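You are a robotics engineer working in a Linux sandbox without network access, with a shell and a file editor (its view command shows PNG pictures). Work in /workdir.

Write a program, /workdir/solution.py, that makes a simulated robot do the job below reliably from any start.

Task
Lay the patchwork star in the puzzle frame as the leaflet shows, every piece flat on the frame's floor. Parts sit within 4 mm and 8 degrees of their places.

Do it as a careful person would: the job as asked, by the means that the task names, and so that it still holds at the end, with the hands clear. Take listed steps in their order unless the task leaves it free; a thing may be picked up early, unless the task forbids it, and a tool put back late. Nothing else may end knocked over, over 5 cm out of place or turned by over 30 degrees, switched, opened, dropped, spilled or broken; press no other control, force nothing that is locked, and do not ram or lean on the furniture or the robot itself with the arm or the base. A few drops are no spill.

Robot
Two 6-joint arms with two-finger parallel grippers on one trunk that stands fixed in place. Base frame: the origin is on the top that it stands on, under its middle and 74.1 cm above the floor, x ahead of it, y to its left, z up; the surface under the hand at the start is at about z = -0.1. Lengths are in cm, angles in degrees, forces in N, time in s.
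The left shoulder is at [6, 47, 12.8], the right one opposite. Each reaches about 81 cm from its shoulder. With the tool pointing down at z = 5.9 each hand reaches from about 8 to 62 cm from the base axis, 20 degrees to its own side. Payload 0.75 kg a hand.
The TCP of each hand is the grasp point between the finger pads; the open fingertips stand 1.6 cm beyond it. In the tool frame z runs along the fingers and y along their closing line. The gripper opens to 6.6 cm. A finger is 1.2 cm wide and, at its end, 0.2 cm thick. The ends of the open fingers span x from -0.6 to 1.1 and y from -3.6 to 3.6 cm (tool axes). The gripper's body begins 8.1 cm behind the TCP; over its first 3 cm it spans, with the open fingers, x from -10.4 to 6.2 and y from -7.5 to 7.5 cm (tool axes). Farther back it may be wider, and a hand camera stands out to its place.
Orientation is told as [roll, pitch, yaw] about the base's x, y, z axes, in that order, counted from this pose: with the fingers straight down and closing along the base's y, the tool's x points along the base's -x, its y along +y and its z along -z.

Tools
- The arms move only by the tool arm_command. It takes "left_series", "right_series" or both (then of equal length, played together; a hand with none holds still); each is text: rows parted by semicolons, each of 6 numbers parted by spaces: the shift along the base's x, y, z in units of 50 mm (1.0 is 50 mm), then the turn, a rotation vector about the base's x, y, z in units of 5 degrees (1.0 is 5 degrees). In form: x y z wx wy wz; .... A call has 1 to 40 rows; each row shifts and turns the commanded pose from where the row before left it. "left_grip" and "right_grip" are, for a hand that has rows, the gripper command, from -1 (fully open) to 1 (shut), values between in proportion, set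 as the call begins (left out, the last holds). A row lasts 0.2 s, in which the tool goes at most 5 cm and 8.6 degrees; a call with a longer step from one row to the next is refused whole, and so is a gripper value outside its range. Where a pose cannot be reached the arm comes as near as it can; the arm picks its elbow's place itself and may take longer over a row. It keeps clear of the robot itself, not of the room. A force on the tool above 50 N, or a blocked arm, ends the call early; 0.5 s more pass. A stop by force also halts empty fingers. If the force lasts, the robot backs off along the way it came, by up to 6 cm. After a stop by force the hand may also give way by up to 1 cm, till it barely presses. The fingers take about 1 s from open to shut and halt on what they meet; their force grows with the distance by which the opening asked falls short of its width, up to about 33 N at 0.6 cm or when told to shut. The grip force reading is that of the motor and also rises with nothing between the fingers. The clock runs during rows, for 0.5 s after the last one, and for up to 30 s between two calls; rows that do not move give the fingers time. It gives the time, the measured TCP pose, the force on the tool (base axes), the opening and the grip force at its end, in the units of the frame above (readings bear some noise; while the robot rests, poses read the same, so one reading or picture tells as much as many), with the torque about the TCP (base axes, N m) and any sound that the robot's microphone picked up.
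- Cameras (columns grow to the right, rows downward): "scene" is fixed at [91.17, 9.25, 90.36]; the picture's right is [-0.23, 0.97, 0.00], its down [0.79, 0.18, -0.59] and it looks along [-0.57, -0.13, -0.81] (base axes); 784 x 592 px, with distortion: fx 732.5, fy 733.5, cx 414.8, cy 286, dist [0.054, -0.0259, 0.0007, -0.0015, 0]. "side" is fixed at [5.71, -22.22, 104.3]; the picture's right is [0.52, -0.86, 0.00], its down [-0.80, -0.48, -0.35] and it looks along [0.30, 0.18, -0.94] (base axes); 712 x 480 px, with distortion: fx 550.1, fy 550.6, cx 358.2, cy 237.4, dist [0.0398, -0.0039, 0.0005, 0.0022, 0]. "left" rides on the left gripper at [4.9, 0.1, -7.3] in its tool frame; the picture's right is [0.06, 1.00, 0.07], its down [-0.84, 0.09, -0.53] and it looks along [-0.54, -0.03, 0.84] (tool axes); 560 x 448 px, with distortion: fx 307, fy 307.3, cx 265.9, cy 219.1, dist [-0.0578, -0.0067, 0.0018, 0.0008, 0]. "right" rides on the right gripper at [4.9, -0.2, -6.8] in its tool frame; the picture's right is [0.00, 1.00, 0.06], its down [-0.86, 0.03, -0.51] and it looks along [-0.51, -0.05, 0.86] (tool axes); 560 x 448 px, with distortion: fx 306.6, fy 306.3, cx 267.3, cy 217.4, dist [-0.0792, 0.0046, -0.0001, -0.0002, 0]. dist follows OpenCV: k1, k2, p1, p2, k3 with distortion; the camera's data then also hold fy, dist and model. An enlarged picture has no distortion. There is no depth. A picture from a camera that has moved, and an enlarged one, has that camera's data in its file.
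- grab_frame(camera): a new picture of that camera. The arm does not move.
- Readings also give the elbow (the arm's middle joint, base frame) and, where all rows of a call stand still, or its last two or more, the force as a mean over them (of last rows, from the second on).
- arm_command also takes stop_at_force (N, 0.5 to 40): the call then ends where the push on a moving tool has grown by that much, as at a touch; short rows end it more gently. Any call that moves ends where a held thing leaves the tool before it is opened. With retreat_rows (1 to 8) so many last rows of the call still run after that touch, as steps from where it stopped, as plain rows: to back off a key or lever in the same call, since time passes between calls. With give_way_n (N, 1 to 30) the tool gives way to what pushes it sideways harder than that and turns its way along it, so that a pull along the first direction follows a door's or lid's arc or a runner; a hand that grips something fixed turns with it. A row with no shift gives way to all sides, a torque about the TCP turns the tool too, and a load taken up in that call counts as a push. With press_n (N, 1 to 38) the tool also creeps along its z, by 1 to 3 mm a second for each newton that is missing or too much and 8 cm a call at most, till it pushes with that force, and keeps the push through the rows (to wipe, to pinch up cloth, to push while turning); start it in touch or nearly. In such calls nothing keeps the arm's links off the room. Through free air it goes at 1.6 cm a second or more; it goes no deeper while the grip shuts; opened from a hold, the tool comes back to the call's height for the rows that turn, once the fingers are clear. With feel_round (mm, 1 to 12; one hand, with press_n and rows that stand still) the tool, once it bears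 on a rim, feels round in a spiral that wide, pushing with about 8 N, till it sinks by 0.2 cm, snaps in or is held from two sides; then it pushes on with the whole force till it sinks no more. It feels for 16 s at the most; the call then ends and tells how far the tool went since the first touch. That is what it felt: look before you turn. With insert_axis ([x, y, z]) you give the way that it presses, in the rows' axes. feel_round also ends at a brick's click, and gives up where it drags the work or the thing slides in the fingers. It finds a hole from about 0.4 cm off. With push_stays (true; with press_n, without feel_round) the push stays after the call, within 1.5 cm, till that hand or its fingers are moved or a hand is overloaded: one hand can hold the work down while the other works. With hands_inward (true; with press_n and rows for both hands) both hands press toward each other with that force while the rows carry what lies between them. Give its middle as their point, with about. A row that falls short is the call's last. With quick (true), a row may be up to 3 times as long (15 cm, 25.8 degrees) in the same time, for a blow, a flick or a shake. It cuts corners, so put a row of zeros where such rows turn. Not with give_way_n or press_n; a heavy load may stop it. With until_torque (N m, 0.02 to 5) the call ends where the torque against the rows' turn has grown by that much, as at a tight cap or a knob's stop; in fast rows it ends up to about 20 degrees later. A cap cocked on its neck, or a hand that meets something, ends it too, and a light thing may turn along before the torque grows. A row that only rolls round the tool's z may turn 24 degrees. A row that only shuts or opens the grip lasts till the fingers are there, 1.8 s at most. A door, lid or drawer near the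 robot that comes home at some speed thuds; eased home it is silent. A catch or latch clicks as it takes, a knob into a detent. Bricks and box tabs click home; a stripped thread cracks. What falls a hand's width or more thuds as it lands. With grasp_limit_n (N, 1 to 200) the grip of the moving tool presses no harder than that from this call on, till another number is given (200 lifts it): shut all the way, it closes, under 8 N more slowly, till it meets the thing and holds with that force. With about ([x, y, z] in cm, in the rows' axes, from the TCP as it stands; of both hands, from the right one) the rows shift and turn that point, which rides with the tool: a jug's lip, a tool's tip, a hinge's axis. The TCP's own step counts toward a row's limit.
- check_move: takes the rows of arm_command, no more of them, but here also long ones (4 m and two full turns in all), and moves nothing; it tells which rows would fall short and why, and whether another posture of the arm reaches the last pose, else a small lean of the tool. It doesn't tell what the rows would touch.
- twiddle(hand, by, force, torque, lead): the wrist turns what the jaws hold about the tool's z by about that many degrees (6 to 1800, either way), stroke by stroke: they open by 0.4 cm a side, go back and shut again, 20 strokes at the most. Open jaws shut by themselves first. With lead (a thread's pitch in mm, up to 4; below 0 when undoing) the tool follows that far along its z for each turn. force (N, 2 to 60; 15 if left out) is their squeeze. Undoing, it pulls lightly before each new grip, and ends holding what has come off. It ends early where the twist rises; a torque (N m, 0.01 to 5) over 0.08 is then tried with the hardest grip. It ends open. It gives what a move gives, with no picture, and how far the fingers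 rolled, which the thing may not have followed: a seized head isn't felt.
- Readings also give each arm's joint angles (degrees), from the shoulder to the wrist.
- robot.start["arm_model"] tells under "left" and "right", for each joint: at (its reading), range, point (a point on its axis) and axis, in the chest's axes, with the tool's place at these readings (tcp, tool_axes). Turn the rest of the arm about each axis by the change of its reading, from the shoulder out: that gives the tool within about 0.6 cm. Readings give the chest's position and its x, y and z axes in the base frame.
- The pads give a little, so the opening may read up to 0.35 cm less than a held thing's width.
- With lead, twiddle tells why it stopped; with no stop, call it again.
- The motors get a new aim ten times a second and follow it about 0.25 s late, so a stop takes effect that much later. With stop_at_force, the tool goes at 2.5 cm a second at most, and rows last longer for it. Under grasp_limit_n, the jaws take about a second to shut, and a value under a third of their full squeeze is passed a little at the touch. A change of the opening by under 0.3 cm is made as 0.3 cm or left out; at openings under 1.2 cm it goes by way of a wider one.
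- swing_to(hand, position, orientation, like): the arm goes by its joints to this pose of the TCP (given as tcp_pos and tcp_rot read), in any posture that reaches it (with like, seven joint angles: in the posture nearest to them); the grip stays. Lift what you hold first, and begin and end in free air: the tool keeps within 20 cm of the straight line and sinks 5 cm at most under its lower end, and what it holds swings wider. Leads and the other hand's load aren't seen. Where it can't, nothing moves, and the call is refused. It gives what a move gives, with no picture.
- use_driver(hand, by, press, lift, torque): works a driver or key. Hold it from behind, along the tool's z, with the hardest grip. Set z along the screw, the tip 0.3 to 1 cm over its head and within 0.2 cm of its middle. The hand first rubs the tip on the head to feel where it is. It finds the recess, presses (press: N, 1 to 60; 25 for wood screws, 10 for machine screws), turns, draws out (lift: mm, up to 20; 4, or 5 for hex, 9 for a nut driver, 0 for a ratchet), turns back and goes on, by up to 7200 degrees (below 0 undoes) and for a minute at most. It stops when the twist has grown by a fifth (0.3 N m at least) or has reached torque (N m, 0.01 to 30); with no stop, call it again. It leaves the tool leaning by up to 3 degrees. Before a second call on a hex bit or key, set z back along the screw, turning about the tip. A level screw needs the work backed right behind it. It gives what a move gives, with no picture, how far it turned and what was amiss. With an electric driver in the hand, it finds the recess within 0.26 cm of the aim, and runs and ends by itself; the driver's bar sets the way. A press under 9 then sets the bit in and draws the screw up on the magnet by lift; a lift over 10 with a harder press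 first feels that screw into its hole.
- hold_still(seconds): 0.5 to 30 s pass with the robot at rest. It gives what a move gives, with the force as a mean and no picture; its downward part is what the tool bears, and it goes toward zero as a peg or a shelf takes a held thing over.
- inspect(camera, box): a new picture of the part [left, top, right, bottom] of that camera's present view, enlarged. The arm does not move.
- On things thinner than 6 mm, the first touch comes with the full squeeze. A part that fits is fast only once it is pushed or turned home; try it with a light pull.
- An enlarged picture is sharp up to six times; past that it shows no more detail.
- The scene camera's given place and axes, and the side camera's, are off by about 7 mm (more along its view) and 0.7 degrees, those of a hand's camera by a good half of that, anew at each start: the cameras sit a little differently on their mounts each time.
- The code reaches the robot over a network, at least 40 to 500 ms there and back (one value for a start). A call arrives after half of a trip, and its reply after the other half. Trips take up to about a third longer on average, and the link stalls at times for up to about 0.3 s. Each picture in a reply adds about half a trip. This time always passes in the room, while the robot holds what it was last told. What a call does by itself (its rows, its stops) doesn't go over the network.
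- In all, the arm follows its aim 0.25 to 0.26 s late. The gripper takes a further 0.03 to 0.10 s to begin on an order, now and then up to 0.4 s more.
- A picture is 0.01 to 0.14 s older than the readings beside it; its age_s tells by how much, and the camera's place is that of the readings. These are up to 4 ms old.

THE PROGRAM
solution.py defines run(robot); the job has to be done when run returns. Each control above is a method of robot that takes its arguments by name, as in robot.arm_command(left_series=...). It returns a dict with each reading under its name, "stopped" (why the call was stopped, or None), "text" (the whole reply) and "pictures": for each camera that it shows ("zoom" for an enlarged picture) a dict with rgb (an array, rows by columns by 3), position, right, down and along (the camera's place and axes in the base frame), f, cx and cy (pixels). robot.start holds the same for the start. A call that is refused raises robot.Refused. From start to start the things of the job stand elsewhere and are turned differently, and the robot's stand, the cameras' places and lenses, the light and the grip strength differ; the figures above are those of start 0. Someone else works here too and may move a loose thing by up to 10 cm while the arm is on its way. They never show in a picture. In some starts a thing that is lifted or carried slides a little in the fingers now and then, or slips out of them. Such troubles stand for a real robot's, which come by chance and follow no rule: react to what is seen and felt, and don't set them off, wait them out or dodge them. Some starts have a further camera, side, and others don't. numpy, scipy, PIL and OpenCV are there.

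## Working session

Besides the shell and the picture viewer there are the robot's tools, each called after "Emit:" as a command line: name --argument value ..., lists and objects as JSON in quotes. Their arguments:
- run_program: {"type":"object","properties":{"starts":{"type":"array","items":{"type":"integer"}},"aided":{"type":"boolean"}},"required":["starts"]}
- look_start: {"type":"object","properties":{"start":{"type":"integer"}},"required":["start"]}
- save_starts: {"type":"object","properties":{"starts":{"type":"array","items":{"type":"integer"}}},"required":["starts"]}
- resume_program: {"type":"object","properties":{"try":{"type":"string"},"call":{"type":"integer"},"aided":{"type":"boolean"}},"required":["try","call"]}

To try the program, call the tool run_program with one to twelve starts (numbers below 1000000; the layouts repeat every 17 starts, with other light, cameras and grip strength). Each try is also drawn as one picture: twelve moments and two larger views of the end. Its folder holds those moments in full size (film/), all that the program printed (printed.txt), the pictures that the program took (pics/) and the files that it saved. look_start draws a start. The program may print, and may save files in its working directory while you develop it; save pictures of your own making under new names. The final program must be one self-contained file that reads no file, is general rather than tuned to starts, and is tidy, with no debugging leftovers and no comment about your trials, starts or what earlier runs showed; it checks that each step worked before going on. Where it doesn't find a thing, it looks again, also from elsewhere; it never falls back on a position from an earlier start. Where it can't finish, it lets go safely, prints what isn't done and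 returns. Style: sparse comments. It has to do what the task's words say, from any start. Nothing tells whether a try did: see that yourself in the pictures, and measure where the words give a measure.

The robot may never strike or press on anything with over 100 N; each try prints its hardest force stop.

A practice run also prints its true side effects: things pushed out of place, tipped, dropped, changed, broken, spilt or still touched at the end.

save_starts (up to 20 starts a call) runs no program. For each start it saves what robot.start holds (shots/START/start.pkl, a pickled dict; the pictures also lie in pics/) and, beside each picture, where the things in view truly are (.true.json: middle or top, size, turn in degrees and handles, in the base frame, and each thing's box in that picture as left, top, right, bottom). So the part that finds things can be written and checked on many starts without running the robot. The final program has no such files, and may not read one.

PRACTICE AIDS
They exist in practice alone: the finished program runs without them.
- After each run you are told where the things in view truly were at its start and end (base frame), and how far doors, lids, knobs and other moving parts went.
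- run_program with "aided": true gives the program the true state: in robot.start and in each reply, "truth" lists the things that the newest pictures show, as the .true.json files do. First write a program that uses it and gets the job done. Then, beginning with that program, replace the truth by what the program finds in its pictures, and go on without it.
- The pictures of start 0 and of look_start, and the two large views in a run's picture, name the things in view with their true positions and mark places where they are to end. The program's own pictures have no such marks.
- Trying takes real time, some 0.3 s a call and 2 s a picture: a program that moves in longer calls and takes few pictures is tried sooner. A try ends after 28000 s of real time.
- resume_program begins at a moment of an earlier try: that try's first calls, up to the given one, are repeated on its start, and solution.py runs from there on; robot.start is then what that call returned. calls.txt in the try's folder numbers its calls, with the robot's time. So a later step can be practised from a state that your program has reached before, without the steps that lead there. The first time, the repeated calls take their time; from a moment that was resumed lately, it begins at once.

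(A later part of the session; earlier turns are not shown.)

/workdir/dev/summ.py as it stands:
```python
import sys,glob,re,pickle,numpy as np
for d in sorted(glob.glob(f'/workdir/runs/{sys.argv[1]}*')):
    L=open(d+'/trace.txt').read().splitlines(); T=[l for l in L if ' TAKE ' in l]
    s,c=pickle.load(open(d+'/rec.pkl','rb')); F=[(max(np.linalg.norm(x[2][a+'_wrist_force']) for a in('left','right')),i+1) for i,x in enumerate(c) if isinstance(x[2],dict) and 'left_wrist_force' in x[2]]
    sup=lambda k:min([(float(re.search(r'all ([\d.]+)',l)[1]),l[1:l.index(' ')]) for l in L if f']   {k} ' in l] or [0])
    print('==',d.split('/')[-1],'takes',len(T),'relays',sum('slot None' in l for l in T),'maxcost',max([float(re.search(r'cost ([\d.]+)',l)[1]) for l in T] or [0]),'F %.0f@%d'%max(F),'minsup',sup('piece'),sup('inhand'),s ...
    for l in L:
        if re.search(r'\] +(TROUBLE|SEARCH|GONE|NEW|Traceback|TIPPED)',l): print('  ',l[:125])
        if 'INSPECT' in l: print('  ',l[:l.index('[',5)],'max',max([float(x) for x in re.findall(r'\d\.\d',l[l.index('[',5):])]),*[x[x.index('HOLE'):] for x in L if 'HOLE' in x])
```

Emit:
run_program --starts '[1,2,3,5,6,7,8,9,10,11,16,17]' --aided true

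```text
start 1: the program ran to its end; ended at 1648 s after 885 calls; force stops 0; side effects: none; picture: runs/017_start1/film.png
truly, at the start (base frame, cm): puzzle frame middle [41.1, 4.3, 0.4], turned 107.0 degrees; large square middle [47.8, -20.0, 1.2], turned 6.0 degrees; red triangle middle [27.5, 25.2, 1.2], turned 170.0 degrees; red triangle middle [35.0, 36.1, 1.2], turned 71.0 degrees; red triangle middle [45.6, 26.0, 1.2], turned 171.0 degrees; red triangle middle [48.9, -33.7, 1.2], turned 78.0 degrees; blue triangle middle [21.6, 41.1, 1.2], turned 31.0 degrees; blue triangle middle [35.7, 43.1, 1.2], turned -92.0 degrees; blue triangle middle [42.3, 35.3, 1.2], turned -123.0 degrees; blue triangle middle [34.0, 29.0, 1.2], turned 43.0 degrees; large triangle middle [30.9, -18.5, 1.2], turned -58.0 degrees; large triangle middle [29.4, -34.3, 1.2], turned 160.0 degrees; large triangle middle [36.5, -20.8, 1.2], turned -38.0 degrees; large triangle middle [35.9, -33.1, 1.2], turned 152.0 degrees; small square middle [26.0, 33.1, 1.2], turned -179.0 degrees; small square middle [43.0, -34.8, 1.2], turned 167.0 degrees
truly, at the end (base frame, cm): puzzle frame middle [40.2, 4.7, 0.4], turned 108.0 degrees; large square middle [40.0, 4.7, 2.0], turned 108.0 degrees; red triangle middle [44.3, -0.7, 2.0], turned -162.0 degrees; red triangle middle [36.1, 10.1, 2.0], turned 18.0 degrees; red triangle middle [45.6, 8.8, 2.0], turned -72.0 degrees; red triangle middle [34.8, 0.6, 2.0], turned 108.0 degrees; blue triangle middle [33.4, 4.8, 2.0], turned -162.0 degrees; blue triangle middle [40.1, -2.1, 2.0], turned -72.0 degrees; blue triangle middle [47.0, 4.6, 2.0], turned 17.0 degrees; blue triangle middle [40.3, 11.5, 2.0], turned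 108.0 degrees; large triangle middle [43.0, -3.3, 2.0], turned -117.0 degrees; large triangle middle [48.3, 7.3, 2.0], turned -27.0 degrees; large triangle middle [37.4, 12.7, 2.0], turned 63.0 degrees; large triangle middle [32.1, 2.1, 2.0], turned 153.0 degrees; small square middle [32.1, 8.8, 2.0], turned -162.0 degrees; small square middle [36.1, -3.4, 2.0], turned -162.0 degrees
The star is laid.
truth max [2.   1.15 0.   1.  ]

start 2: the program ran to its end; ended at 1442 s after 725 calls; force stops 0; side effects: none; picture: runs/017_start2/film.png
truly, at the start (base frame, cm): puzzle frame middle [32.8, -2.3, 0.8], turned -85.0 degrees; large square middle [44.2, -30.2, 1.6], turned 94.0 degrees; red triangle middle [26.3, 20.1, 1.6], turned -95.0 degrees; red triangle middle [44.5, 28.8, 1.6], turned -171.0 degrees; red triangle middle [46.7, 18.8, 1.6], turned -171.0 degrees; red triangle middle [47.8, -45.3, 1.6], turned 99.0 degrees; blue triangle middle [27.8, 35.8, 1.6], turned -16.0 degrees; blue triangle middle [33.8, 36.7, 1.6], turned -171.0 degrees; blue triangle middle [35.9, 25.5, 1.6], turned 135.0 degrees; blue triangle middle [47.8, -38.7, 1.6], turned -78.0 degrees; large triangle middle [26.7, -31.4, 1.6], turned 122.0 degrees; large triangle middle [25.2, -41.8, 1.6], turned 143.0 degrees; large triangle middle [37.1, -28.7, 1.6], turned -47.0 degrees; large triangle middle [36.1, -42.6, 1.6], turned -40.0 degrees; small square middle [26.3, 27.5, 1.6], turned -40.0 degrees; small square middle [38.5, 17.1, 1.6], turned 27.0 degrees
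truly, at the end (base frame, cm): puzzle frame middle [32.6, -1.9, 0.8], turned -86.0 degrees; large square middle [32.6, -2.0, 2.7], turned 94.0 degrees; red triangle middle [29.5, 5.2, 2.7], turned 4.0 degrees; red triangle middle [39.7, 1.1, 2.7], turned -86.0 degrees; red triangle middle [25.5, -4.8, 2.7], turned 94.0 degrees; red triangle middle [35.6, -9.1, 2.7], turned -176.0 degrees; blue triangle middle [40.1, -3.9, 2.7], turned 4.0 degrees; blue triangle middle [25.1, 0.1, 2.7], turned -176.0 degrees; blue triangle middle [34.5, 5.6, 2.7], turned 94.0 degrees; blue triangle middle [30.6, -9.4, 2.7], turned -87.0 degrees; large triangle middle [31.7, 7.8, 2.7], turned 49.0 degrees; large triangle middle [22.9, -2.6, 2.7], turned 139.0 degrees; large triangle middle [33.2, -11.6, 2.7], turned -131.0 degrees; large triangle middle [42.3, -1.4, 2.7], turned -41.0 degrees; small square middle [24.7, 4.9, 2.7], turned 4.0 degrees; small square middle [39.4, 5.9, 2.7], turned 4.0 degrees
The star is laid.
truth max [2.33 1.14 0.   1.  ]

start 3: the program ran to its end; ended at 1339 s after 695 calls; force stops 0; side effects: none; picture: runs/017_start3/film.png
truly, at the start (base frame, cm): puzzle frame middle [26.4, 1.2, 0.3], turned -151.0 degrees; large square middle [41.6, -20.9, 1.1], turned 91.0 degrees; blue triangle middle [44.3, 19.7, 1.1], turned -84.0 degrees; blue triangle middle [36.4, 37.2, 1.1], turned 91.0 degrees; blue triangle middle [44.9, 27.1, 1.1], turned 116.0 degrees; blue triangle middle [44.0, -31.4, 1.1], turned -126.0 degrees; red triangle middle [28.9, 40.2, 1.1], turned 159.0 degrees; red triangle middle [28.9, 25.3, 1.1], turned 76.0 degrees; red triangle middle [38.0, 31.8, 1.1], turned 0.0 degrees; red triangle middle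 [42.4, -37.2, 1.1], turned 86.0 degrees; large triangle middle [22.4, -25.2, 1.1], turned 164.0 degrees; large triangle middle [12.0, -32.1, 0.6], turned 132.0 degrees; large triangle middle [29.9, -21.9, 1.1], turned 127.0 degrees; large triangle middle [32.5, -36.9, 1.1], turned -76.0 degrees; small square middle [28.4, 31.8, 1.1], turned -165.0 degrees; small square middle [35.7, 24.6, 1.1], turned 69.0 degrees
truly, at the end (base frame, cm): puzzle frame middle [26.1, 1.7, 0.3], turned -152.0 degrees; large square middle [26.1, 1.7, 1.9], turned 118.0 degrees; blue triangle middle [30.7, 6.7, 1.9], turned -62.0 degrees; blue triangle middle [21.2, 6.3, 1.9], turned 27.0 degrees; blue triangle middle [21.5, -3.2, 1.9], turned 119.0 degrees; blue triangle middle [30.9, -2.9, 1.9], turned -153.0 degrees; red triangle middle [19.4, 0.7, 1.9], turned -152.0 degrees; red triangle middle [25.0, 8.4, 1.9], turned 117.0 degrees; red triangle middle [32.7, 2.7, 1.9], turned 28.0 degrees; red triangle middle [27.2, -4.9, 1.9], turned -61.0 degrees; large triangle middle [18.7, -2.3, 1.9], turned 163.0 degrees; large triangle middle [33.5, 5.7, 1.9], turned -17.0 degrees; large triangle middle [22.1, 9.2, 1.9], turned 73.0 degrees; large triangle middle [30.0, -5.7, 1.9], turned -107.0 degrees; small square middle [17.5, 4.4, 1.9], turned -152.0 degrees; small square middle [28.7, 10.3, 1.9], turned 28.0 degrees
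The star is laid.
truth max [2.02 0.46 0.   1.  ]

start 5: the program ran to its end; ended at 1885 s after 929 calls; force stops 0; side effects: none; picture: runs/017_start5/film.png
truly, at the start (base frame, cm): puzzle frame middle [35.2, -15.5, 0.9], turned -90.0 degrees; large square middle [38.5, -38.7, 1.7], turned 172.0 degrees; red triangle middle [34.1, 23.7, 1.7], turned -169.0 degrees; red triangle middle [39.7, 15.9, 1.7], turned 131.0 degrees; red triangle middle [31.4, 9.8, 1.7], turned 72.0 degrees; red triangle middle [41.1, -53.5, 1.7], turned 81.0 degrees; blue triangle middle [16.9, 5.0, 1.2], turned -35.0 degrees; blue triangle middle [38.8, 24.0, 1.7], turned 134.0 degrees; blue triangle middle [46.3, 15.2, 1.7], turned 144.0 degrees; blue triangle middle [40.6, -49.3, 1.7], turned -128.0 degrees; large triangle middle [13.0, -30.5, 1.2], turned -51.0 degrees; large triangle middle [19.8, -52.8, 1.7], turned 153.0 degrees; large triangle middle [25.8, -36.7, 1.7], turned 55.0 degrees; large triangle middle [25.6, -51.9, 1.7], turned 114.0 degrees; small square middle [44.6, 4.7, 1.7], turned 114.0 degrees; small square middle [37.5, 7.7, 1.7], turned 22.0 degrees
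truly, at the end (base frame, cm): puzzle frame middle [34.1, -16.0, 0.9], turned -91.0 degrees; large square middle [34.0, -15.9, 2.6], turned 179.0 degrees; red triangle middle [40.9, -13.8, 2.6], turned -91.0 degrees; red triangle middle [31.8, -9.2, 2.6], turned -1.0 degrees; red triangle middle [27.3, -18.2, 2.6], turned 89.0 degrees; red triangle middle [36.3, -22.8, 2.6], turned 179.0 degrees; blue triangle middle [40.8, -18.4, 2.6], turned 0.0 degrees; blue triangle middle [36.4, -9.3, 2.6], turned 89.0 degrees; blue triangle middle [27.4, -13.6, 2.6], turned 179.0 degrees; blue triangle middle [31.7, -22.7, 2.6], turned -90.0 degrees; large triangle middle [43.0, -16.1, 2.6], turned -46.0 degrees; large triangle middle [33.9, -24.9, 2.6], turned -136.0 degrees; large triangle middle [34.1, -7.1, 2.6], turned 44.0 degrees; large triangle middle [25.1, -16.0, 2.6], turned 134.0 degrees; small square middle [40.7, -22.8, 2.6], turned 89.0 degrees; small square middle [41.0, -9.4, 2.6], turned -1.0 degrees
The star is laid.
truth max [2.16 0.92 0.   1.  ]

start 6: the program ran to its end; ended at 2177 s after 1051 calls; force stops 0; side effects: none; picture: runs/017_start6/film.png
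truly, at the start (base frame, cm): puzzle frame middle [36.7, -7.5, 0.3], turned -79.0 degrees; large square middle [38.8, -32.4, 1.0], turned -146.0 degrees; red triangle middle [15.3, 20.1, 0.6], turned 82.0 degrees; red triangle middle [44.8, 16.3, 1.0], turned 94.0 degrees; red triangle middle [39.3, 33.1, 1.0], turned -170.0 degrees; red triangle middle [38.6, -47.7, 1.0], turned 98.0 degrees; blue triangle middle [29.1, 16.8, 1.0], turned 77.0 degrees; blue triangle middle [38.2, 26.4, 1.0], turned -81.0 degrees; blue triangle middle [45.1, 22.8, 1.0], turned 20.0 degrees; blue triangle middle [40.6, -42.7, 1.0], turned 173.0 degrees; large triangle middle [24.3, -29.9, 1.0], turned -32.0 degrees; large triangle middle [22.1, -42.2, 1.0], turned -65.0 degrees; large triangle middle [28.4, -30.1, 1.0], turned 164.0 degrees; large triangle middle [27.2, -40.0, 1.0], turned 96.0 degrees; small square middle [30.4, 23.2, 1.0], turned 176.0 degrees; small square middle [38.9, 16.5, 1.0], turned 52.0 degrees
truly, at the end (base frame, cm): puzzle frame middle [36.1, -6.5, 0.3], turned -79.0 degrees; large square middle [36.0, -6.5, 1.9], turned -79.0 degrees; red triangle middle [32.6, -0.3, 1.9], turned 14.0 degrees; red triangle middle [30.0, -9.9, 1.9], turned 101.0 degrees; red triangle middle [42.1, -2.9, 1.9], turned -79.0 degrees; red triangle middle [39.3, -12.5, 1.9], turned -168.0 degrees; blue triangle middle [29.1, -5.6, 1.9], turned -169.0 degrees; blue triangle middle [35.1, -13.4, 1.9], turned -79.0 degrees; blue triangle middle [37.1, 0.5, 1.9], turned 101.0 degrees; blue triangle middle [43.1, -7.4, 1.9], turned 11.0 degrees; large triangle middle [44.7, -4.6, 1.9], turned -34.0 degrees; large triangle middle [34.6, 2.2, 1.9], turned 56.0 degrees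; large triangle middle [37.6, -15.1, 1.9], turned -124.0 degrees; large triangle middle [27.4, -8.2, 1.9], turned 146.0 degrees; small square middle [28.3, -1.2, 1.9], turned -169.0 degrees; small square middle [41.3, 1.3, 1.9], turned 11.0 degrees
The star is laid.
truth max [2.48 0.22 0.   3.  ]

start 7: the program ran to its end; ended at 1518 s after 758 calls; force stops 0; side effects: none; picture: runs/017_start7/film.png
truly, at the start (base frame, cm): puzzle frame middle [25.9, 6.8, 0.5], turned 8.0 degrees; large square middle [43.8, -24.5, 1.2], turned 66.0 degrees; red triangle middle [39.8, 28.3, 1.2], turned 25.0 degrees; red triangle middle [39.4, 35.7, 1.2], turned 177.0 degrees; red triangle middle [33.0, 45.8, 1.2], turned 45.0 degrees; red triangle middle [36.4, -38.3, 1.2], turned 67.0 degrees; blue triangle middle [26.5, 44.3, 1.2], turned 100.0 degrees; blue triangle middle [25.1, 29.3, 1.2], turned -177.0 degrees; blue triangle middle [31.7, -34.7, 1.2], turned -176.0 degrees; blue triangle middle [32.6, 36.3, 1.2], turned 117.0 degrees; large triangle middle [27.2, -16.4, 1.2], turned -28.0 degrees; large triangle middle [20.1, -26.8, 1.2], turned 143.0 degrees; large triangle middle [32.0, -20.0, 1.2], turned 114.0 degrees; large triangle middle [26.2, -29.4, 1.2], turned 113.0 degrees; small square middle [27.2, 36.0, 1.2], turned -96.0 degrees; small square middle [33.0, 30.2, 1.2], turned 22.0 degrees
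truly, at the end (base frame, cm): puzzle frame middle [26.0, 7.1, 0.5], turned 8.0 degrees; large square middle [26.1, 7.3, 2.1], turned 98.0 degrees; red triangle middle [32.2, 10.2, 2.1], turned -82.0 degrees; red triangle middle [29.2, 0.9, 2.1], turned -172.0 degrees; red triangle middle [22.8, 13.4, 2.1], turned 8.0 degrees; red triangle middle [19.7, 4.0, 2.1], turned 98.0 degrees; blue triangle middle [27.3, 14.0, 2.1], turned 97.0 degrees; blue triangle middle [19.1, 8.5, 2.1], turned -172.0 degrees; blue triangle middle [24.6, 0.3, 2.1], turned -83.0 degrees; blue triangle middle [32.8, 5.8, 2.1], turned 8.0 degrees; large triangle middle [34.6, 8.3, 2.1], turned -37.0 degrees; large triangle middle [17.3, 6.0, 2.1], turned 143.0 degrees; large triangle middle [27.2, -1.5, 2.1], turned -127.0 degrees; large triangle middle [24.7, 15.8, 2.1], turned 53.0 degrees; small square middle [18.6, 12.8, 2.1], turned -82.0 degrees; small square middle [31.6, 14.5, 2.1], turned 8.0 degrees
The star is laid.
truth max [2.29 0.87 0.   1.  ]

start 8: the program ran to its end; ended at 2172 s after 1069 calls; force stops 0; side effects: none; picture: runs/017_start8/film.png
truly, at the start (base frame, cm): puzzle frame middle [37.0, 8.6, 1.1], turned -94.0 degrees; large square middle [44.6, -18.7, 1.9], turned 91.0 degrees; red triangle middle [25.5, 27.5, 1.9], turned 87.0 degrees; red triangle middle [35.9, 34.6, 1.9], turned -159.0 degrees; red triangle middle [43.5, 30.0, 1.9], turned -6.0 degrees; red triangle middle [48.1, -35.4, 1.9], turned 85.0 degrees; blue triangle middle [26.6, 47.5, 1.9], turned 42.0 degrees; blue triangle middle [36.6, 46.0, 1.9], turned -158.0 degrees; blue triangle middle [44.0, 35.4, 1.9], turned -23.0 degrees; blue triangle middle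 [48.1, -30.0, 1.9], turned -128.0 degrees; large triangle middle [15.9, -17.0, 1.4], turned -12.0 degrees; large triangle middle [10.4, -28.2, 1.4], turned -4.0 degrees; large triangle middle [36.5, -20.5, 1.9], turned -42.0 degrees; large triangle middle [32.8, -31.7, 1.9], turned -174.0 degrees; small square middle [26.1, 38.4, 1.9], turned 83.0 degrees; small square middle [34.3, 30.5, 1.9], turned 177.0 degrees
truly, at the end (base frame, cm): puzzle frame middle [37.0, 8.2, 1.1], turned -95.0 degrees; large square middle [36.9, 8.1, 2.9], turned 175.0 degrees; red triangle middle [38.9, 0.7, 2.9], turned 175.0 degrees; red triangle middle [44.4, 10.1, 2.9], turned -95.0 degrees; red triangle middle [35.1, 15.6, 2.9], turned -5.0 degrees; red triangle middle [29.6, 6.3, 2.9], turned 85.0 degrees; blue triangle middle [40.0, 15.2, 2.9], turned 84.0 degrees; blue triangle middle [30.0, 11.1, 2.9], turned 176.0 degrees; blue triangle middle [44.0, 5.3, 2.9], turned -4.0 degrees; blue triangle middle [34.0, 1.2, 2.9], turned -95.0 degrees; large triangle middle [37.6, 17.7, 2.9], turned 40.0 degrees; large triangle middle [46.6, 7.6, 2.9], turned -50.0 degrees; large triangle middle [36.2, -1.4, 2.9], turned -140.0 degrees; large triangle middle [27.4, 8.9, 2.9], turned 131.0 degrees; small square middle [30.4, 16.0, 2.9], turned 85.0 degrees; small square middle [44.7, 14.8, 2.9], turned 175.0 degrees
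The star is laid.
truth max [2.63 1.42 0.   1.  ]

start 9: the program ran to its end; ended at 1847 s after 1002 calls; force stops 0; side effects: none; picture: runs/017_start9/film.png
truly, at the start (base frame, cm): puzzle frame middle [36.7, 5.5, 0.7], turned -88.0 degrees; large square middle [40.7, -19.3, 1.5], turned 122.0 degrees; red triangle middle [16.5, 24.9, 1.1], turned -124.0 degrees; red triangle middle [36.0, 43.8, 1.5], turned -89.0 degrees; red triangle middle [30.7, 27.5, 1.5], turned 2.0 degrees; red triangle middle [46.1, 33.6, 1.5], turned -120.0 degrees; blue triangle middle [38.5, 36.3, 1.5], turned 158.0 degrees; blue triangle middle [47.6, 26.0, 1.5], turned -27.0 degrees; blue triangle middle [44.4, -28.2, 1.5], turned -98.0 degrees; blue triangle middle [42.4, -34.9, 1.5], turned 106.0 degrees; large triangle middle [9.1, -31.3, 1.1], turned -160.0 degrees; large triangle middle [26.7, -33.6, 1.5], turned -49.0 degrees; large triangle middle [28.4, -16.1, 1.5], turned 75.0 degrees; large triangle middle [33.4, -30.2, 1.5], turned -50.0 degrees; small square middle [28.5, 35.0, 1.5], turned 173.0 degrees; small square middle [38.7, 23.6, 1.5], turned 0.0 degrees
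truly, at the end (base frame, cm): puzzle frame middle [36.3, 5.9, 0.7], turned -87.0 degrees; large square middle [36.3, 5.7, 2.6], turned 93.0 degrees; red triangle middle [29.2, 3.3, 2.6], turned 93.0 degrees; red triangle middle [43.4, 8.7, 2.6], turned -88.0 degrees; red triangle middle [33.5, 12.9, 2.6], turned 3.0 degrees; red triangle middle [39.1, -1.3, 2.6], turned -177.0 degrees; blue triangle middle [29.0, 8.0, 2.6], turned -177.0 degrees; blue triangle middle [38.5, 13.1, 2.6], turned 92.0 degrees; blue triangle middle [34.2, -1.5, 2.6], turned -88.0 degrees; blue triangle middle [43.7, 3.8, 2.6], turned 3.0 degrees; large triangle middle [35.8, 15.4, 2.6], turned 48.0 degrees; large triangle middle [26.8, 5.5, 2.6], turned 138.0 degrees; large triangle middle [45.9, 6.3, 2.6], turned -42.0 degrees; large triangle middle [36.8, -3.7, 2.6], turned -132.0 degrees; small square middle [28.8, 12.8, 2.6], turned -177.0 degrees; small square middle [43.9, -1.0, 2.6], turned 3.0 degrees
Not finished: not every piece could be checked. Pieces not in place: {}.
truth max [2.13 0.74 0.   1.  ]

start 10: the program ran to its end; ended at 1506 s after 773 calls; force stops 0; side effects: none; picture: runs/017_start10/film.png
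truly, at the start (base frame, cm): puzzle frame middle [35.6, -5.2, 1.1], turned -100.0 degrees; large square middle [40.5, -28.5, 1.9], turned 98.0 degrees; red triangle middle [42.0, 24.1, 1.9], turned 126.0 degrees; red triangle middle [36.8, 24.4, 1.9], turned 86.0 degrees; red triangle middle [27.0, 35.0, 1.9], turned -106.0 degrees; red triangle middle [40.6, -46.3, 1.9], turned 98.0 degrees; blue triangle middle [16.4, 11.8, 1.4], turned -87.0 degrees; blue triangle middle [33.0, 32.9, 1.9], turned 149.0 degrees; blue triangle middle [46.4, 16.9, 1.9], turned -22.0 degrees; blue triangle middle [43.9, -39.8, 1.9], turned -123.0 degrees; large triangle middle [8.8, -19.4, 1.4], turned 58.0 degrees; large triangle middle [8.7, -30.6, 1.4], turned 167.0 degrees; large triangle middle [31.0, -30.1, 1.9], turned -11.0 degrees; large triangle middle [25.3, -42.3, 1.9], turned 26.0 degrees; small square middle [27.7, 25.6, 1.9], turned -139.0 degrees; small square middle [33.8, 16.4, 1.9], turned 108.0 degrees
truly, at the end (base frame, cm): puzzle frame middle [35.2, -4.7, 1.1], turned -102.0 degrees; large square middle [35.2, -4.7, 2.8], turned 78.0 degrees; red triangle middle [34.3, 2.9, 2.8], turned -12.0 degrees; red triangle middle [27.7, -5.6, 2.8], turned 78.0 degrees; red triangle middle [42.7, -3.8, 2.8], turned -101.0 degrees; red triangle middle [36.1, -12.2, 2.8], turned 169.0 degrees; blue triangle middle [31.4, -11.1, 2.8], turned -102.0 degrees; blue triangle middle [28.7, -1.1, 2.8], turned 168.0 degrees; blue triangle middle [39.1, 1.7, 2.8], turned 78.0 degrees; blue triangle middle [41.7, -8.6, 2.8], turned -12.0 degrees; large triangle middle [26.0, -2.8, 2.8], turned 123.0 degrees; large triangle middle [37.2, 4.5, 2.8], turned 33.0 degrees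; large triangle middle [44.4, -6.7, 2.8], turned -57.0 degrees; large triangle middle [33.1, -13.8, 2.8], turned -147.0 degrees; small square middle [26.8, -10.1, 2.8], turned -102.0 degrees; small square middle [29.7, 3.5, 2.8], turned 78.0 degrees
The star is laid.
truth max [2.53 0.71 0.   1.  ]

start 11: the program ran to its end; ended at 1274 s after 707 calls; force stops 0; side effects: none; picture: runs/017_start11/film.png
truly, at the start (base frame, cm): puzzle frame middle [36.0, 1.9, 0.7], turned -175.0 degrees; large square middle [46.0, -27.2, 1.5], turned -125.0 degrees; red triangle middle [42.9, 22.4, 1.5], turned -102.0 degrees; red triangle middle [43.9, 30.2, 1.5], turned 148.0 degrees; red triangle middle [30.4, 38.5, 1.5], turned -67.0 degrees; red triangle middle [45.7, -44.2, 1.5], turned 81.0 degrees; blue triangle middle [29.1, 21.3, 1.5], turned -7.0 degrees; blue triangle middle [22.3, 39.0, 1.5], turned 62.0 degrees; blue triangle middle [34.7, 29.3, 1.5], turned 8.0 degrees; blue triangle middle [46.1, -37.6, 1.5], turned -118.0 degrees; large triangle middle [20.8, -26.2, 1.0], turned -31.0 degrees; large triangle middle [27.3, -40.5, 1.5], turned -35.0 degrees; large triangle middle [33.6, -29.6, 1.5], turned -141.0 degrees; large triangle middle [35.9, -38.9, 1.5], turned -79.0 degrees; small square middle [23.1, 29.8, 1.5], turned -179.0 degrees; small square middle [35.2, 22.7, 1.5], turned 69.0 degrees
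truly, at the end (base frame, cm): puzzle frame middle [36.1, 1.9, 0.7], turned -176.0 degrees; large square middle [36.1, 1.9, 2.4], turned -86.0 degrees; red triangle middle [42.6, 4.5, 2.4], turned -86.0 degrees; red triangle middle [29.6, -0.9, 2.4], turned 94.0 degrees; red triangle middle [33.3, 8.4, 2.4], turned 4.0 degrees; red triangle middle [38.9, -4.6, 2.4], turned -176.0 degrees; blue triangle middle [29.4, 3.8, 2.4], turned -176.0 degrees; blue triangle middle [37.9, 8.8, 2.4], turned 92.0 degrees; blue triangle middle [42.9, 0.0, 2.4], turned 4.0 degrees; blue triangle middle [34.3, -4.9, 2.4], turned -86.0 degrees; large triangle middle [35.3, 10.7, 2.4], turned 49.0 degrees; large triangle middle [44.9, 2.4, 2.4], turned -41.0 degrees; large triangle middle [27.3, 1.3, 2.4], turned 139.0 degrees; large triangle middle [36.6, -6.9, 2.4], turned -131.0 degrees; small square middle [29.0, 8.1, 2.4], turned -176.0 degrees; small square middle [29.9, -5.2, 2.4], turned 94.0 degrees
The star is laid.
truth max [1.97 1.22 0.   2.  ]

start 16: the program ran to its end; ended at 1579 s after 756 calls; force stops 0; side effects: none; picture: runs/017_start16/film.png
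truly, at the start (base frame, cm): puzzle frame middle [37.1, -4.1, 1.0], turned 17.0 degrees; large square middle [40.5, -32.6, 1.8], turned -121.0 degrees; red triangle middle [27.5, 35.7, 1.8], turned -47.0 degrees; red triangle middle [37.0, 24.1, 1.8], turned -163.0 degrees; red triangle middle [42.9, 16.4, 1.8], turned -88.0 degrees; red triangle middle [36.4, 18.9, 1.8], turned -17.0 degrees; blue triangle middle [28.5, 18.6, 1.8], turned 26.0 degrees; blue triangle middle [37.0, 31.0, 1.8], turned -175.0 degrees; blue triangle middle [44.0, 26.0, 1.8], turned -60.0 degrees; blue triangle middle [44.0, -43.2, 1.8], turned -145.0 degrees; large triangle middle [21.1, -35.4, 1.8], turned 108.0 degrees; large triangle middle [25.2, -48.7, 1.8], turned 1.0 degrees; large triangle middle [29.9, -31.3, 1.8], turned 66.0 degrees; large triangle middle [30.0, -47.2, 1.8], turned 144.0 degrees; small square middle [12.3, 16.4, 1.3], turned 60.0 degrees; small square middle [37.5, -45.6, 1.8], turned 32.0 degrees
truly, at the end (base frame, cm): puzzle frame middle [37.2, -3.1, 1.0], turned 16.0 degrees; large square middle [37.2, -3.1, 2.6], turned -164.0 degrees; red triangle middle [33.2, 2.4, 2.6], turned 16.0 degrees; red triangle middle [40.9, -8.8, 2.6], turned -164.0 degrees; red triangle middle [42.7, 0.8, 2.6], turned -74.0 degrees; red triangle middle [31.6, -7.0, 2.6], turned 106.0 degrees; blue triangle middle [37.6, 3.7, 2.6], turned 106.0 degrees; blue triangle middle [30.4, -2.9, 2.6], turned -164.0 degrees; blue triangle middle [44.0, -3.5, 2.6], turned 16.0 degrees; blue triangle middle [36.9, -9.9, 2.6], turned -74.0 degrees; large triangle middle [34.7, 5.0, 2.6], turned 61.0 degrees; large triangle middle [29.0, -5.5, 2.6], turned 151.0 degrees; large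 triangle middle [45.3, -0.6, 2.6], turned -29.0 degrees; large triangle middle [39.4, -11.3, 2.6], turned -119.0 degrees; small square middle [29.2, 1.3, 2.6], turned 16.0 degrees; small square middle [32.8, -11.0, 2.6], turned 16.0 degrees
The star is laid.
truth max [2.31 0.47 0.   0.  ]

start 17: the program ran to its end; ended at 1654 s after 898 calls; force stops 0; side effects: none; picture: runs/017_start17/film.png
truly, at the start (base frame, cm): puzzle frame middle [35.3, 1.4, 1.0], turned -97.0 degrees; large square middle [45.9, -27.1, 1.7], turned 55.0 degrees; red triangle middle [40.6, 36.1, 1.7], turned -97.0 degrees; red triangle middle [39.1, 30.1, 1.7], turned 160.0 degrees; red triangle middle [50.4, 20.6, 1.7], turned -95.0 degrees; red triangle middle [41.1, -40.2, 1.7], turned -83.0 degrees; blue triangle middle [30.4, 21.7, 1.7], turned 140.0 degrees; blue triangle middle [30.3, 37.2, 1.7], turned -35.0 degrees; blue triangle middle [47.7, 28.2, 1.7], turned -120.0 degrees; blue triangle middle [49.8, -35.1, 1.7], turned -115.0 degrees; large triangle middle [29.6, -21.4, 1.7], turned 141.0 degrees; large triangle middle [14.2, -23.8, 1.2], turned -40.0 degrees; large triangle middle [34.6, -24.4, 1.7], turned 76.0 degrees; large triangle middle [34.2, -37.1, 1.7], turned 175.0 degrees; small square middle [14.3, 24.9, 1.2], turned 13.0 degrees; small square middle [42.1, 20.6, 1.7], turned -152.0 degrees
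truly, at the end (base frame, cm): puzzle frame middle [34.4, 2.0, 1.0], turned -97.0 degrees; large square middle [34.3, 1.9, 2.5], turned 83.0 degrees; red triangle middle [33.0, 8.6, 2.5], turned -7.0 degrees; red triangle middle [27.9, 0.8, 2.5], turned 83.0 degrees; red triangle middle [40.9, 3.3, 2.5], turned -96.0 degrees; red triangle middle [35.7, -4.5, 2.5], turned 173.0 degrees; blue triangle middle [37.4, 8.0, 2.5], turned 82.0 degrees; blue triangle middle [40.4, -0.9, 2.5], turned -8.0 degrees; blue triangle middle [28.4, 5.0, 2.5], turned 173.0 degrees; blue triangle middle [31.4, -4.0, 2.5], turned -98.0 degrees; large triangle middle [26.1, 3.2, 2.5], turned 128.0 degrees; large triangle middle [35.3, 10.3, 2.5], turned 38.0 degrees; large triangle middle [42.7, 1.0, 2.5], turned -52.0 degrees; large triangle middle [33.3, -6.3, 2.5], turned -142.0 degrees; small square middle [27.3, -3.3, 2.5], turned -7.0 degrees; small square middle [41.5, 7.4, 2.5], turned 173.0 degrees
The star is laid.
truth max [2.08 1.44 0.   1.  ]
```

```bash
cd /workdir && python dev/summ.py 017
```

```text
== 017_start1 takes 23 relays 2 maxcost 2.74 F 9@162 minsup (0.77, '426') (0.83, '431') (0.94, '612') first red pieces 17 [885 1648s] real 1583 cpu 42 pics 165
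   [883 1639s] INSPECT True  max 2.4 HOLE 1.2
== 017_start10 takes 22 relays 0 maxcost 1.7 F 8@376 minsup (0.9, '649') (0.8, '367') (0.93, '264') first red pieces 17 [773 1506s] real 1438 cpu 37 pics 156
   [128 294s] TROUBLE the piece is not where it was
   [135 315s]   GONE green (37.46 -43.84 1.31 y61 t0.2)
   [135 315s] SEARCH green [ 37.46 -43.84   1.31]
   [137 318s]   NEW green (30.82 -38.86 1.15 y65 t0.1)
   [771 1497s] INSPECT True  max 2.6 HOLE 1.5
== 017_start11 takes 17 relays 0 maxcost 2.04 F 9@338 minsup (0.98, '444') (0.86, '193') (0.97, '634') first red pieces 17 [707 1274s] real 1266 cpu 34 pics 136
   [705 1265s] INSPECT True  max 2.5 HOLE 1.6
== 017_start16 takes 20 relays 1 maxcost 2.5 F 8@383 minsup (0.91, '714') (0.91, '498') (0.88, '721') first red pieces 17 [756 1578s] real 1501 cpu 40 pics 152
   [200 453s] TROUBLE the piece is not where it was
   [209 497s]   GONE white (30.99 -47.11 1.54 y143 t0.1)
   [209 497s]   NEW white (38.07 -47.54 1.69 y144 t0.1)
   [753 1567s] INSPECT True  max 2.0 HOLE 1.4
== 017_start17 takes 26 relays 0 maxcost 1.85 F 8@383 minsup (0.8, '652') (0.88, '215') (0.93, '736') first red pieces 16 [898 1653s] real 1541 cpu 45 pics 177
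   [236 472s] SEARCH white [ 34.93 -25.85   1.15]
   [238 477s]   NEW white (35.26 -25.84 1.32 y76 t0.0)
   [831 1520s]   GONE green (28.98 8.98 2.23 y82 t0.0)
   [831 1520s] SEARCH green [28.98  8.98  2.23]
   [833 1524s]   NEW green (29.01 8.97 2.22 y82 t0.0)
   [895 1640s] INSPECT True  max 2.1 HOLE 1.2
== 017_start2 takes 18 relays 0 maxcost 1.63 F 8@119 minsup (0.98, '634') (0.82, '496') (0.93, '190') first red pieces 17 [725 1441s] real 1394 cpu 35 pics 141
   [394 793s] TROUBLE the left arm was stopped: stopped in row 26 (left hand): the held thing left the tool; the commanded pose 
   [400 807s] SEARCH red [41.86 14.23  0.84]
   [402 812s]   NEW red (41.27 18.33 0.92 y117 t0.0)
   [722 1430s] INSPECT True  max 2.4 HOLE 1.2
== 017_start3 takes 18 relays 0 maxcost 0.81 F 7@192 minsup (0.96, '315') (0.89, '319') (0.96, '294') first blue pieces 17 [695 1339s] real 1273 cpu 39 pics 139
   [693 1330s] INSPECT True  max 2.3 HOLE 1.1
== 017_start5 takes 27 relays 4 maxcost 2.75 F 10@447 minsup (0.96, '299') (0.88, '196') (0.92, '915') first red pieces 17 [929 1884s] real 1752 cpu 43 pics 185
   [246 554s] TROUBLE the piece is not where it was
   [253 573s]   GONE white (26.18 -38.37 1.11 y55 t0.1)
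   [253 573s] SEARCH white [ 26.18 -38.37   1.11]
   [255 577s]   NEW white (23.03 -42.93 1.20 y55 t0.1)
   [926 1873s] INSPECT True  max 2.5 HOLE 1.2
== 017_start6 takes 24 relays 2 maxcost 2.88 F 8@90 minsup (0.7, '496') (0.82, '325') (0.9, '990') first red pieces 17 [1051 2177s] real 2005 cpu 72 pics 244
   [861 1652s] INSPECT False  max 2.2 HOLE 1.3
   [897 1714s] INSPECT False  max 2.3 HOLE 1.3
   [899 1722s]   GONE green (28.12 -1.03 1.51 y12 t0.0)
   [899 1722s] SEARCH green [28.12 -1.03  1.51]
   [901 1726s]   NEW green (28.11 -1.01 1.52 y12 t0.0)
   [907 1742s] INSPECT False  max 2.4 HOLE 1.3
   [913 1761s]   GONE green (28.12 -0.98 1.51 y12 t0.0)
   [913 1761s] INSPECT False  max 3.1 HOLE 1.3
   [913 1761s] SEARCH green [28.12 -0.98  1.51]
   [915 1764s]   NEW green (28.12 -1.03 1.52 y12 t0.0)
   [921 1783s] INSPECT False  max 2.6 HOLE 1.3
   [929 1808s]   GONE green (28.12 -1.05 1.52 y12 t0.0)
   [929 1808s] INSPECT False  max 3.2 HOLE 1.3
   [929 1808s] SEARCH green [28.12 -1.05  1.52]
   [931 1812s]   NEW green (28.12 -1.02 1.52 y11 t0.0)
   [938 1836s] INSPECT False  max 2.5 HOLE 1.3
   [946 1862s] INSPECT False  max 2.6 HOLE 1.3
   [954 1887s] INSPECT False  max 2.6 HOLE 1.3
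   [962 1912s]   GONE green (28.12 -1.06 1.52 y12 t0.0)
   [962 1912s] INSPECT False  max 2.6 HOLE 1.3
   [962 1912s] SEARCH green [28.12 -1.06  1.52]
   [964 1915s]   NEW green (28.12 -1.03 1.53 y11 t0.0)
   [972 1941s]   GONE green (28.12 -1.06 1.53 y12 t0.0)
   [972 1941s] INSPECT False  max 2.6 HOLE 1.3
   [972 1941s] SEARCH green [28.12 -1.06  1.53]
   [974 1944s]   NEW green (28.12 -1.05 1.54 y11 t0.0)
   [980 1963s]   GONE green (28.11 -0.99 1.54 y12 t0.0)
   [980 1963s] INSPECT False  max 3.3 HOLE 1.3
   [980 1963s] SEARCH green [28.11 -0.99  1.54]
   [982 1967s]   NEW green (28.11 -1.04 1.54 y12 t0.0)
   [988 1985s]   GONE yellow (35.91 -6.30 1.54 y102 t0.0)
   [988 1985s]   GONE green (28.11 -1.07 1.53 y12 t0.0)
   [988 1985s] INSPECT False  max 2.6 HOLE 1.3
   [988 1985s] SEARCH green [28.11 -1.07  1.53]
   [990 1989s]   NEW yellow (35.89 -6.29 1.54 y12 t0.0)
   [990 1989s]   NEW green (28.10 -1.05 1.54 y12 t0.0)
   [998 2014s]   GONE green (28.11 -1.06 1.53 y12 t0.0)
   [998 2014s] INSPECT False  max 2.6 HOLE 1.3
   [998 2014s] SEARCH green [28.11 -1.06  1.53]
   [1000 2018s]   NEW green (28.12 -1.04 1.54 y12 t0.0)
   [1008 2043s] INSPECT False  max 2.6 HOLE 1.3
   [1010 2052s]   GONE green (28.10 -1.02 1.54 y12 t0.0)
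   [1010 2052s] SEARCH green [28.1  -1.02  1.54]
   [1012 2055s]   NEW green (28.09 -1.05 1.55 y12 t0.0)
   [1018 2072s]   GONE green (28.10 -1.07 1.55 y12 t0.0)
   [1018 2072s] INSPECT False  max 2.6 HOLE 1.3
   [1018 2072s] SEARCH green [28.1  -1.07  1.55]
   [1020 2075s]   NEW green (28.11 -1.06 1.55 y11 t0.0)
   [1022 2084s]   GONE green (28.11 -1.05 1.55 y11 t0.0)
   [1022 2084s] SEARCH green [28.11 -1.05  1.55]
   [1024 2087s]   NEW green (28.09 -1.05 1.55 y12 t0.0)
   [1030 2104s] INSPECT False  max 2.7 HOLE 1.3
   [1038 2129s] INSPECT False  max 2.7 HOLE 1.3
   [1049 2168s] INSPECT True  max 2.6 HOLE 1.3
== 017_start7 takes 22 relays 0 maxcost 2.57 F 8@354 minsup (0.91, '316') (0.82, '697') (0.94, '202') first red pieces 17 [758 1518s] real 1471 cpu 39 pics 154
   [209 450s] TROUBLE the piece is not where it was
   [216 467s]   NEW white (27.33 -21.28 0.56 y-27 t0.0)
   [216 467s]   GONE white (26.24 -16.84 0.59 y-27 t0.1)
   [755 1504s] INSPECT True  max 2.2 HOLE 1.4
== 017_start8 takes 23 relays 2 maxcost 2.87 F 11@825 minsup (0.93, '803') (0.91, '480') (0.89, '276') first red pieces 16 [1069 2172s] real 1992 cpu 79 pics 259
   [198 415s] SEARCH white [ 15.41 -18.03   1.25]
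   [202 433s]   NEW white (15.26 -17.77 1.18 y-12 t0.0)
   [276 552s]   GONE white (29.53 8.82 2.42 y131 t1.0)
   [276 552s] SEARCH white [29.53  8.82  2.42]
   [295 612s]   GONE blue (48.73 -28.64 1.10 y-128 t0.1)
   [297 616s]   GONE white (15.26 -17.77 1.18 y-12 t0.0)
   [299 620s]   NEW white (15.48 -17.71 1.18 y-12 t0.0)
   [314 654s]   NEW white (29.54 9.31 2.32 y131 t0.0)
   [371 756s]   GONE white (17.00 -4.90 0.92 y-0 t0.1)
   [371 756s] SEARCH white [17.   -4.9   0.92]
   [373 760s]   GONE white (37.06 0.43 2.32 y-139 t0.0)
   [378 776s]   NEW white (37.17 0.59 2.32 y-139 t0.0)
   [378 776s]   NEW white (17.11 -4.87 1.10 y-0 t0.0)
   [453 917s]   GONE white (17.15 -4.93 0.97 y-0 t0.2)
   [453 917s] SEARCH white [17.15 -4.93  0.97]
   [455 920s]   NEW white (17.21 -4.98 1.16 y-0 t0.0)
   [677 1292s]   NEW blue (48.70 -28.66 1.09 y-128 t0.0)
   [907 1697s]   GONE white (29.60 8.91 2.38 y131 t0.0)
   [907 1697s] INSPECT False  max 1.9 HOLE 1.4
   [907 1697s] SEARCH white [29.6   8.91  2.38]
   [909 1700s]   GONE white (38.14 16.30 2.39 y40 t0.0)
   [911 1708s]   NEW white (38.10 16.31 2.40 y41 t0.0)
   [911 1708s]   NEW white (29.63 8.93 2.40 y131 t0.0)
   [915 1718s]   GONE white (29.66 8.92 2.40 y131 t0.0)
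   [915 1718s] INSPECT False  max 2.2 HOLE 1.4
   [915 1718s] SEARCH white [29.66  8.92  2.4 ]
   [919 1723s]   NEW white (29.63 8.91 2.39 y131 t0.0)
   [928 1756s]   GONE blue (33.98 2.16 2.41 y-95 t0.0)
   [928 1756s] INSPECT False  max 2.3 HOLE 1.4
   [928 1756s] SEARCH blue [33.98  2.16  2.41]
   [930 1759s]   NEW blue (34.01 2.16 2.40 y-95 t0.0)
   [936 1778s]   GONE white (29.60 8.91 2.40 y131 t0.0)
   [936 1778s] INSPECT False  max 2.1 HOLE 1.4
   [936 1778s] SEARCH white [29.6   8.91  2.4 ]
   [938 1781s]   NEW white (29.61 8.89 2.40 y131 t0.0)
   [958 1842s]   GONE white (45.66 7.84 2.39 y-49 t0.1)
   [958 1842s] INSPECT False  max 2.6 HOLE 1.4
   [958 1842s] SEARCH white [45.66  7.84  2.39]
   [960 1845s]   NEW white (45.65 7.82 2.40 y-49 t0.0)
   [964 1855s]   GONE white (29.64 8.91 2.40 y131 t0.0)
   [964 1855s] INSPECT False  max 2.2 HOLE 1.4
   [964 1855s] SEARCH white [29.64  8.91  2.4 ]
   [966 1858s]   NEW white (29.61 8.91 2.40 y131 t0.0)
   [970 1868s]   GONE white (29.64 8.92 2.39 y131 t0.0)
   [970 1868s] INSPECT False  max 2.3 HOLE 1.4
   [970 1868s] SEARCH white [29.64  8.92  2.39]
   [972 1871s]   NEW white (29.61 8.91 2.39 y131 t0.0)
   [978 1888s]   GONE white (29.60 8.93 2.39 y131 t0.0)
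   [978 1888s] INSPECT False  max 2.3 HOLE 1.4
   [978 1888s] SEARCH white [29.6   8.93  2.39]
   [982 1900s]   GONE white (38.11 16.29 2.40 y40 t0.0)
   [982 1900s]   GONE blue (34.00 2.17 2.41 y-95 t0.0)
   [985 1910s]   NEW blue (33.98 2.18 2.41 y-94 t0.0)
   [985 1910s]   NEW white (29.62 8.91 2.41 y131 t0.0)
   [985 1910s]   NEW white (38.09 16.28 2.41 y41 t0.0)
   [994 1945s]   GONE blue (34.00 2.17 2.41 y-95 t0.0)
   [994 1945s] INSPECT False  max 2.1 HOLE 1.4
   [994 1945s] SEARCH blue [34.    2.17  2.41]
   [1002 1968s]   NEW blue (34.02 2.19 2.41 y-95 t0.0)
   [1008 1988s]   GONE white (29.61 8.92 2.40 y131 t0.0)
   [1008 1988s] INSPECT False  max 2.1 HOLE 1.4
   [1008 1988s] SEARCH white [29.61  8.92  2.4 ]
   [1010 1991s]   NEW white (29.62 8.91 2.41 y131 t0.0)
   [1017 2014s]   GONE blue (31.39 11.89 2.41 y176 t0.0)
   [1017 2014s]   GONE white (29.60 8.92 2.40 y131 t0.0)
   [1017 2014s] INSPECT False  max 2.3 HOLE 1.4
   [1017 2014s] SEARCH white [29.6   8.92  2.4 ]
   [1019 2018s]   NEW white (29.62 8.90 2.41 y131 t0.0)
   [1019 2018s]   NEW blue (31.50 11.88 2.41 y176 t0.0)
   [1029 2056s]   GONE blue (33.99 2.15 2.42 y-95 t0.0)
   [1029 2056s] INSPECT False  max 2.1 HOLE 1.4
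   [1029 2056s] SEARCH blue [33.99  2.15  2.42]
   [1034 2070s]   NEW blue (33.98 2.12 2.42 y-94 t0.0)
   [1053 2125s]   GONE white (45.66 7.84 2.40 y-49 t0.1)
   [1053 2125s] INSPECT False  max 2.4 HOLE 1.4
   [1053 2125s] SEARCH white [45.66  7.84  2.4 ]
   [1055 2128s]   GONE white (29.61 8.90 2.41 y131 t0.0)
   [1057 2130s]   GONE red (44.30 10.97 2.41 y-95 t0.0)
   [1057 2130s]   NEW white (45.65 7.81 2.41 y-49 t0.0)
   [1057 2130s]   NEW white (29.59 8.89 2.41 y131 t0.0)
   [1057 2130s] SEARCH red [44.3  10.97  2.41]
   [1059 2133s]   NEW red (44.34 10.99 2.41 y-95 t0.0)
   [1067 2163s] INSPECT True  max 2.5 HOLE 1.4
== 017_start9 takes 21 relays 3 maxcost 23.56 F 11@190 minsup (0.95, '101') (0.83, '763') (0.54, '40') first red pieces 19 [1002 1846s] real 1768 cpu 59 pics 228
   [323 627s] TROUBLE the piece is not where it was
   [330 642s]   GONE white (29.81 -16.78 0.99 y75 t0.1)
   [398 765s]   GONE green (38.99 24.18 0.99 y1 t0.2)
   [401 778s]   GONE white (55.97 12.79 0.56 y-88 t10.1)
   [401 778s] SEARCH white [55.97 12.79  0.56]
   [427 839s]   NEW white (28.08 -24.08 0.82 y76 t0.3)
   [874 1596s] TROUBLE not every piece could be checked
   [899 1644s] TROUBLE not every piece could be checked
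   [924 1692s] TROUBLE not every piece could be checked
   [949 1740s] TROUBLE not every piece could be checked
   [974 1788s] TROUBLE not every piece could be checked
   [999 1836s] TROUBLE not every piece could be checked
```

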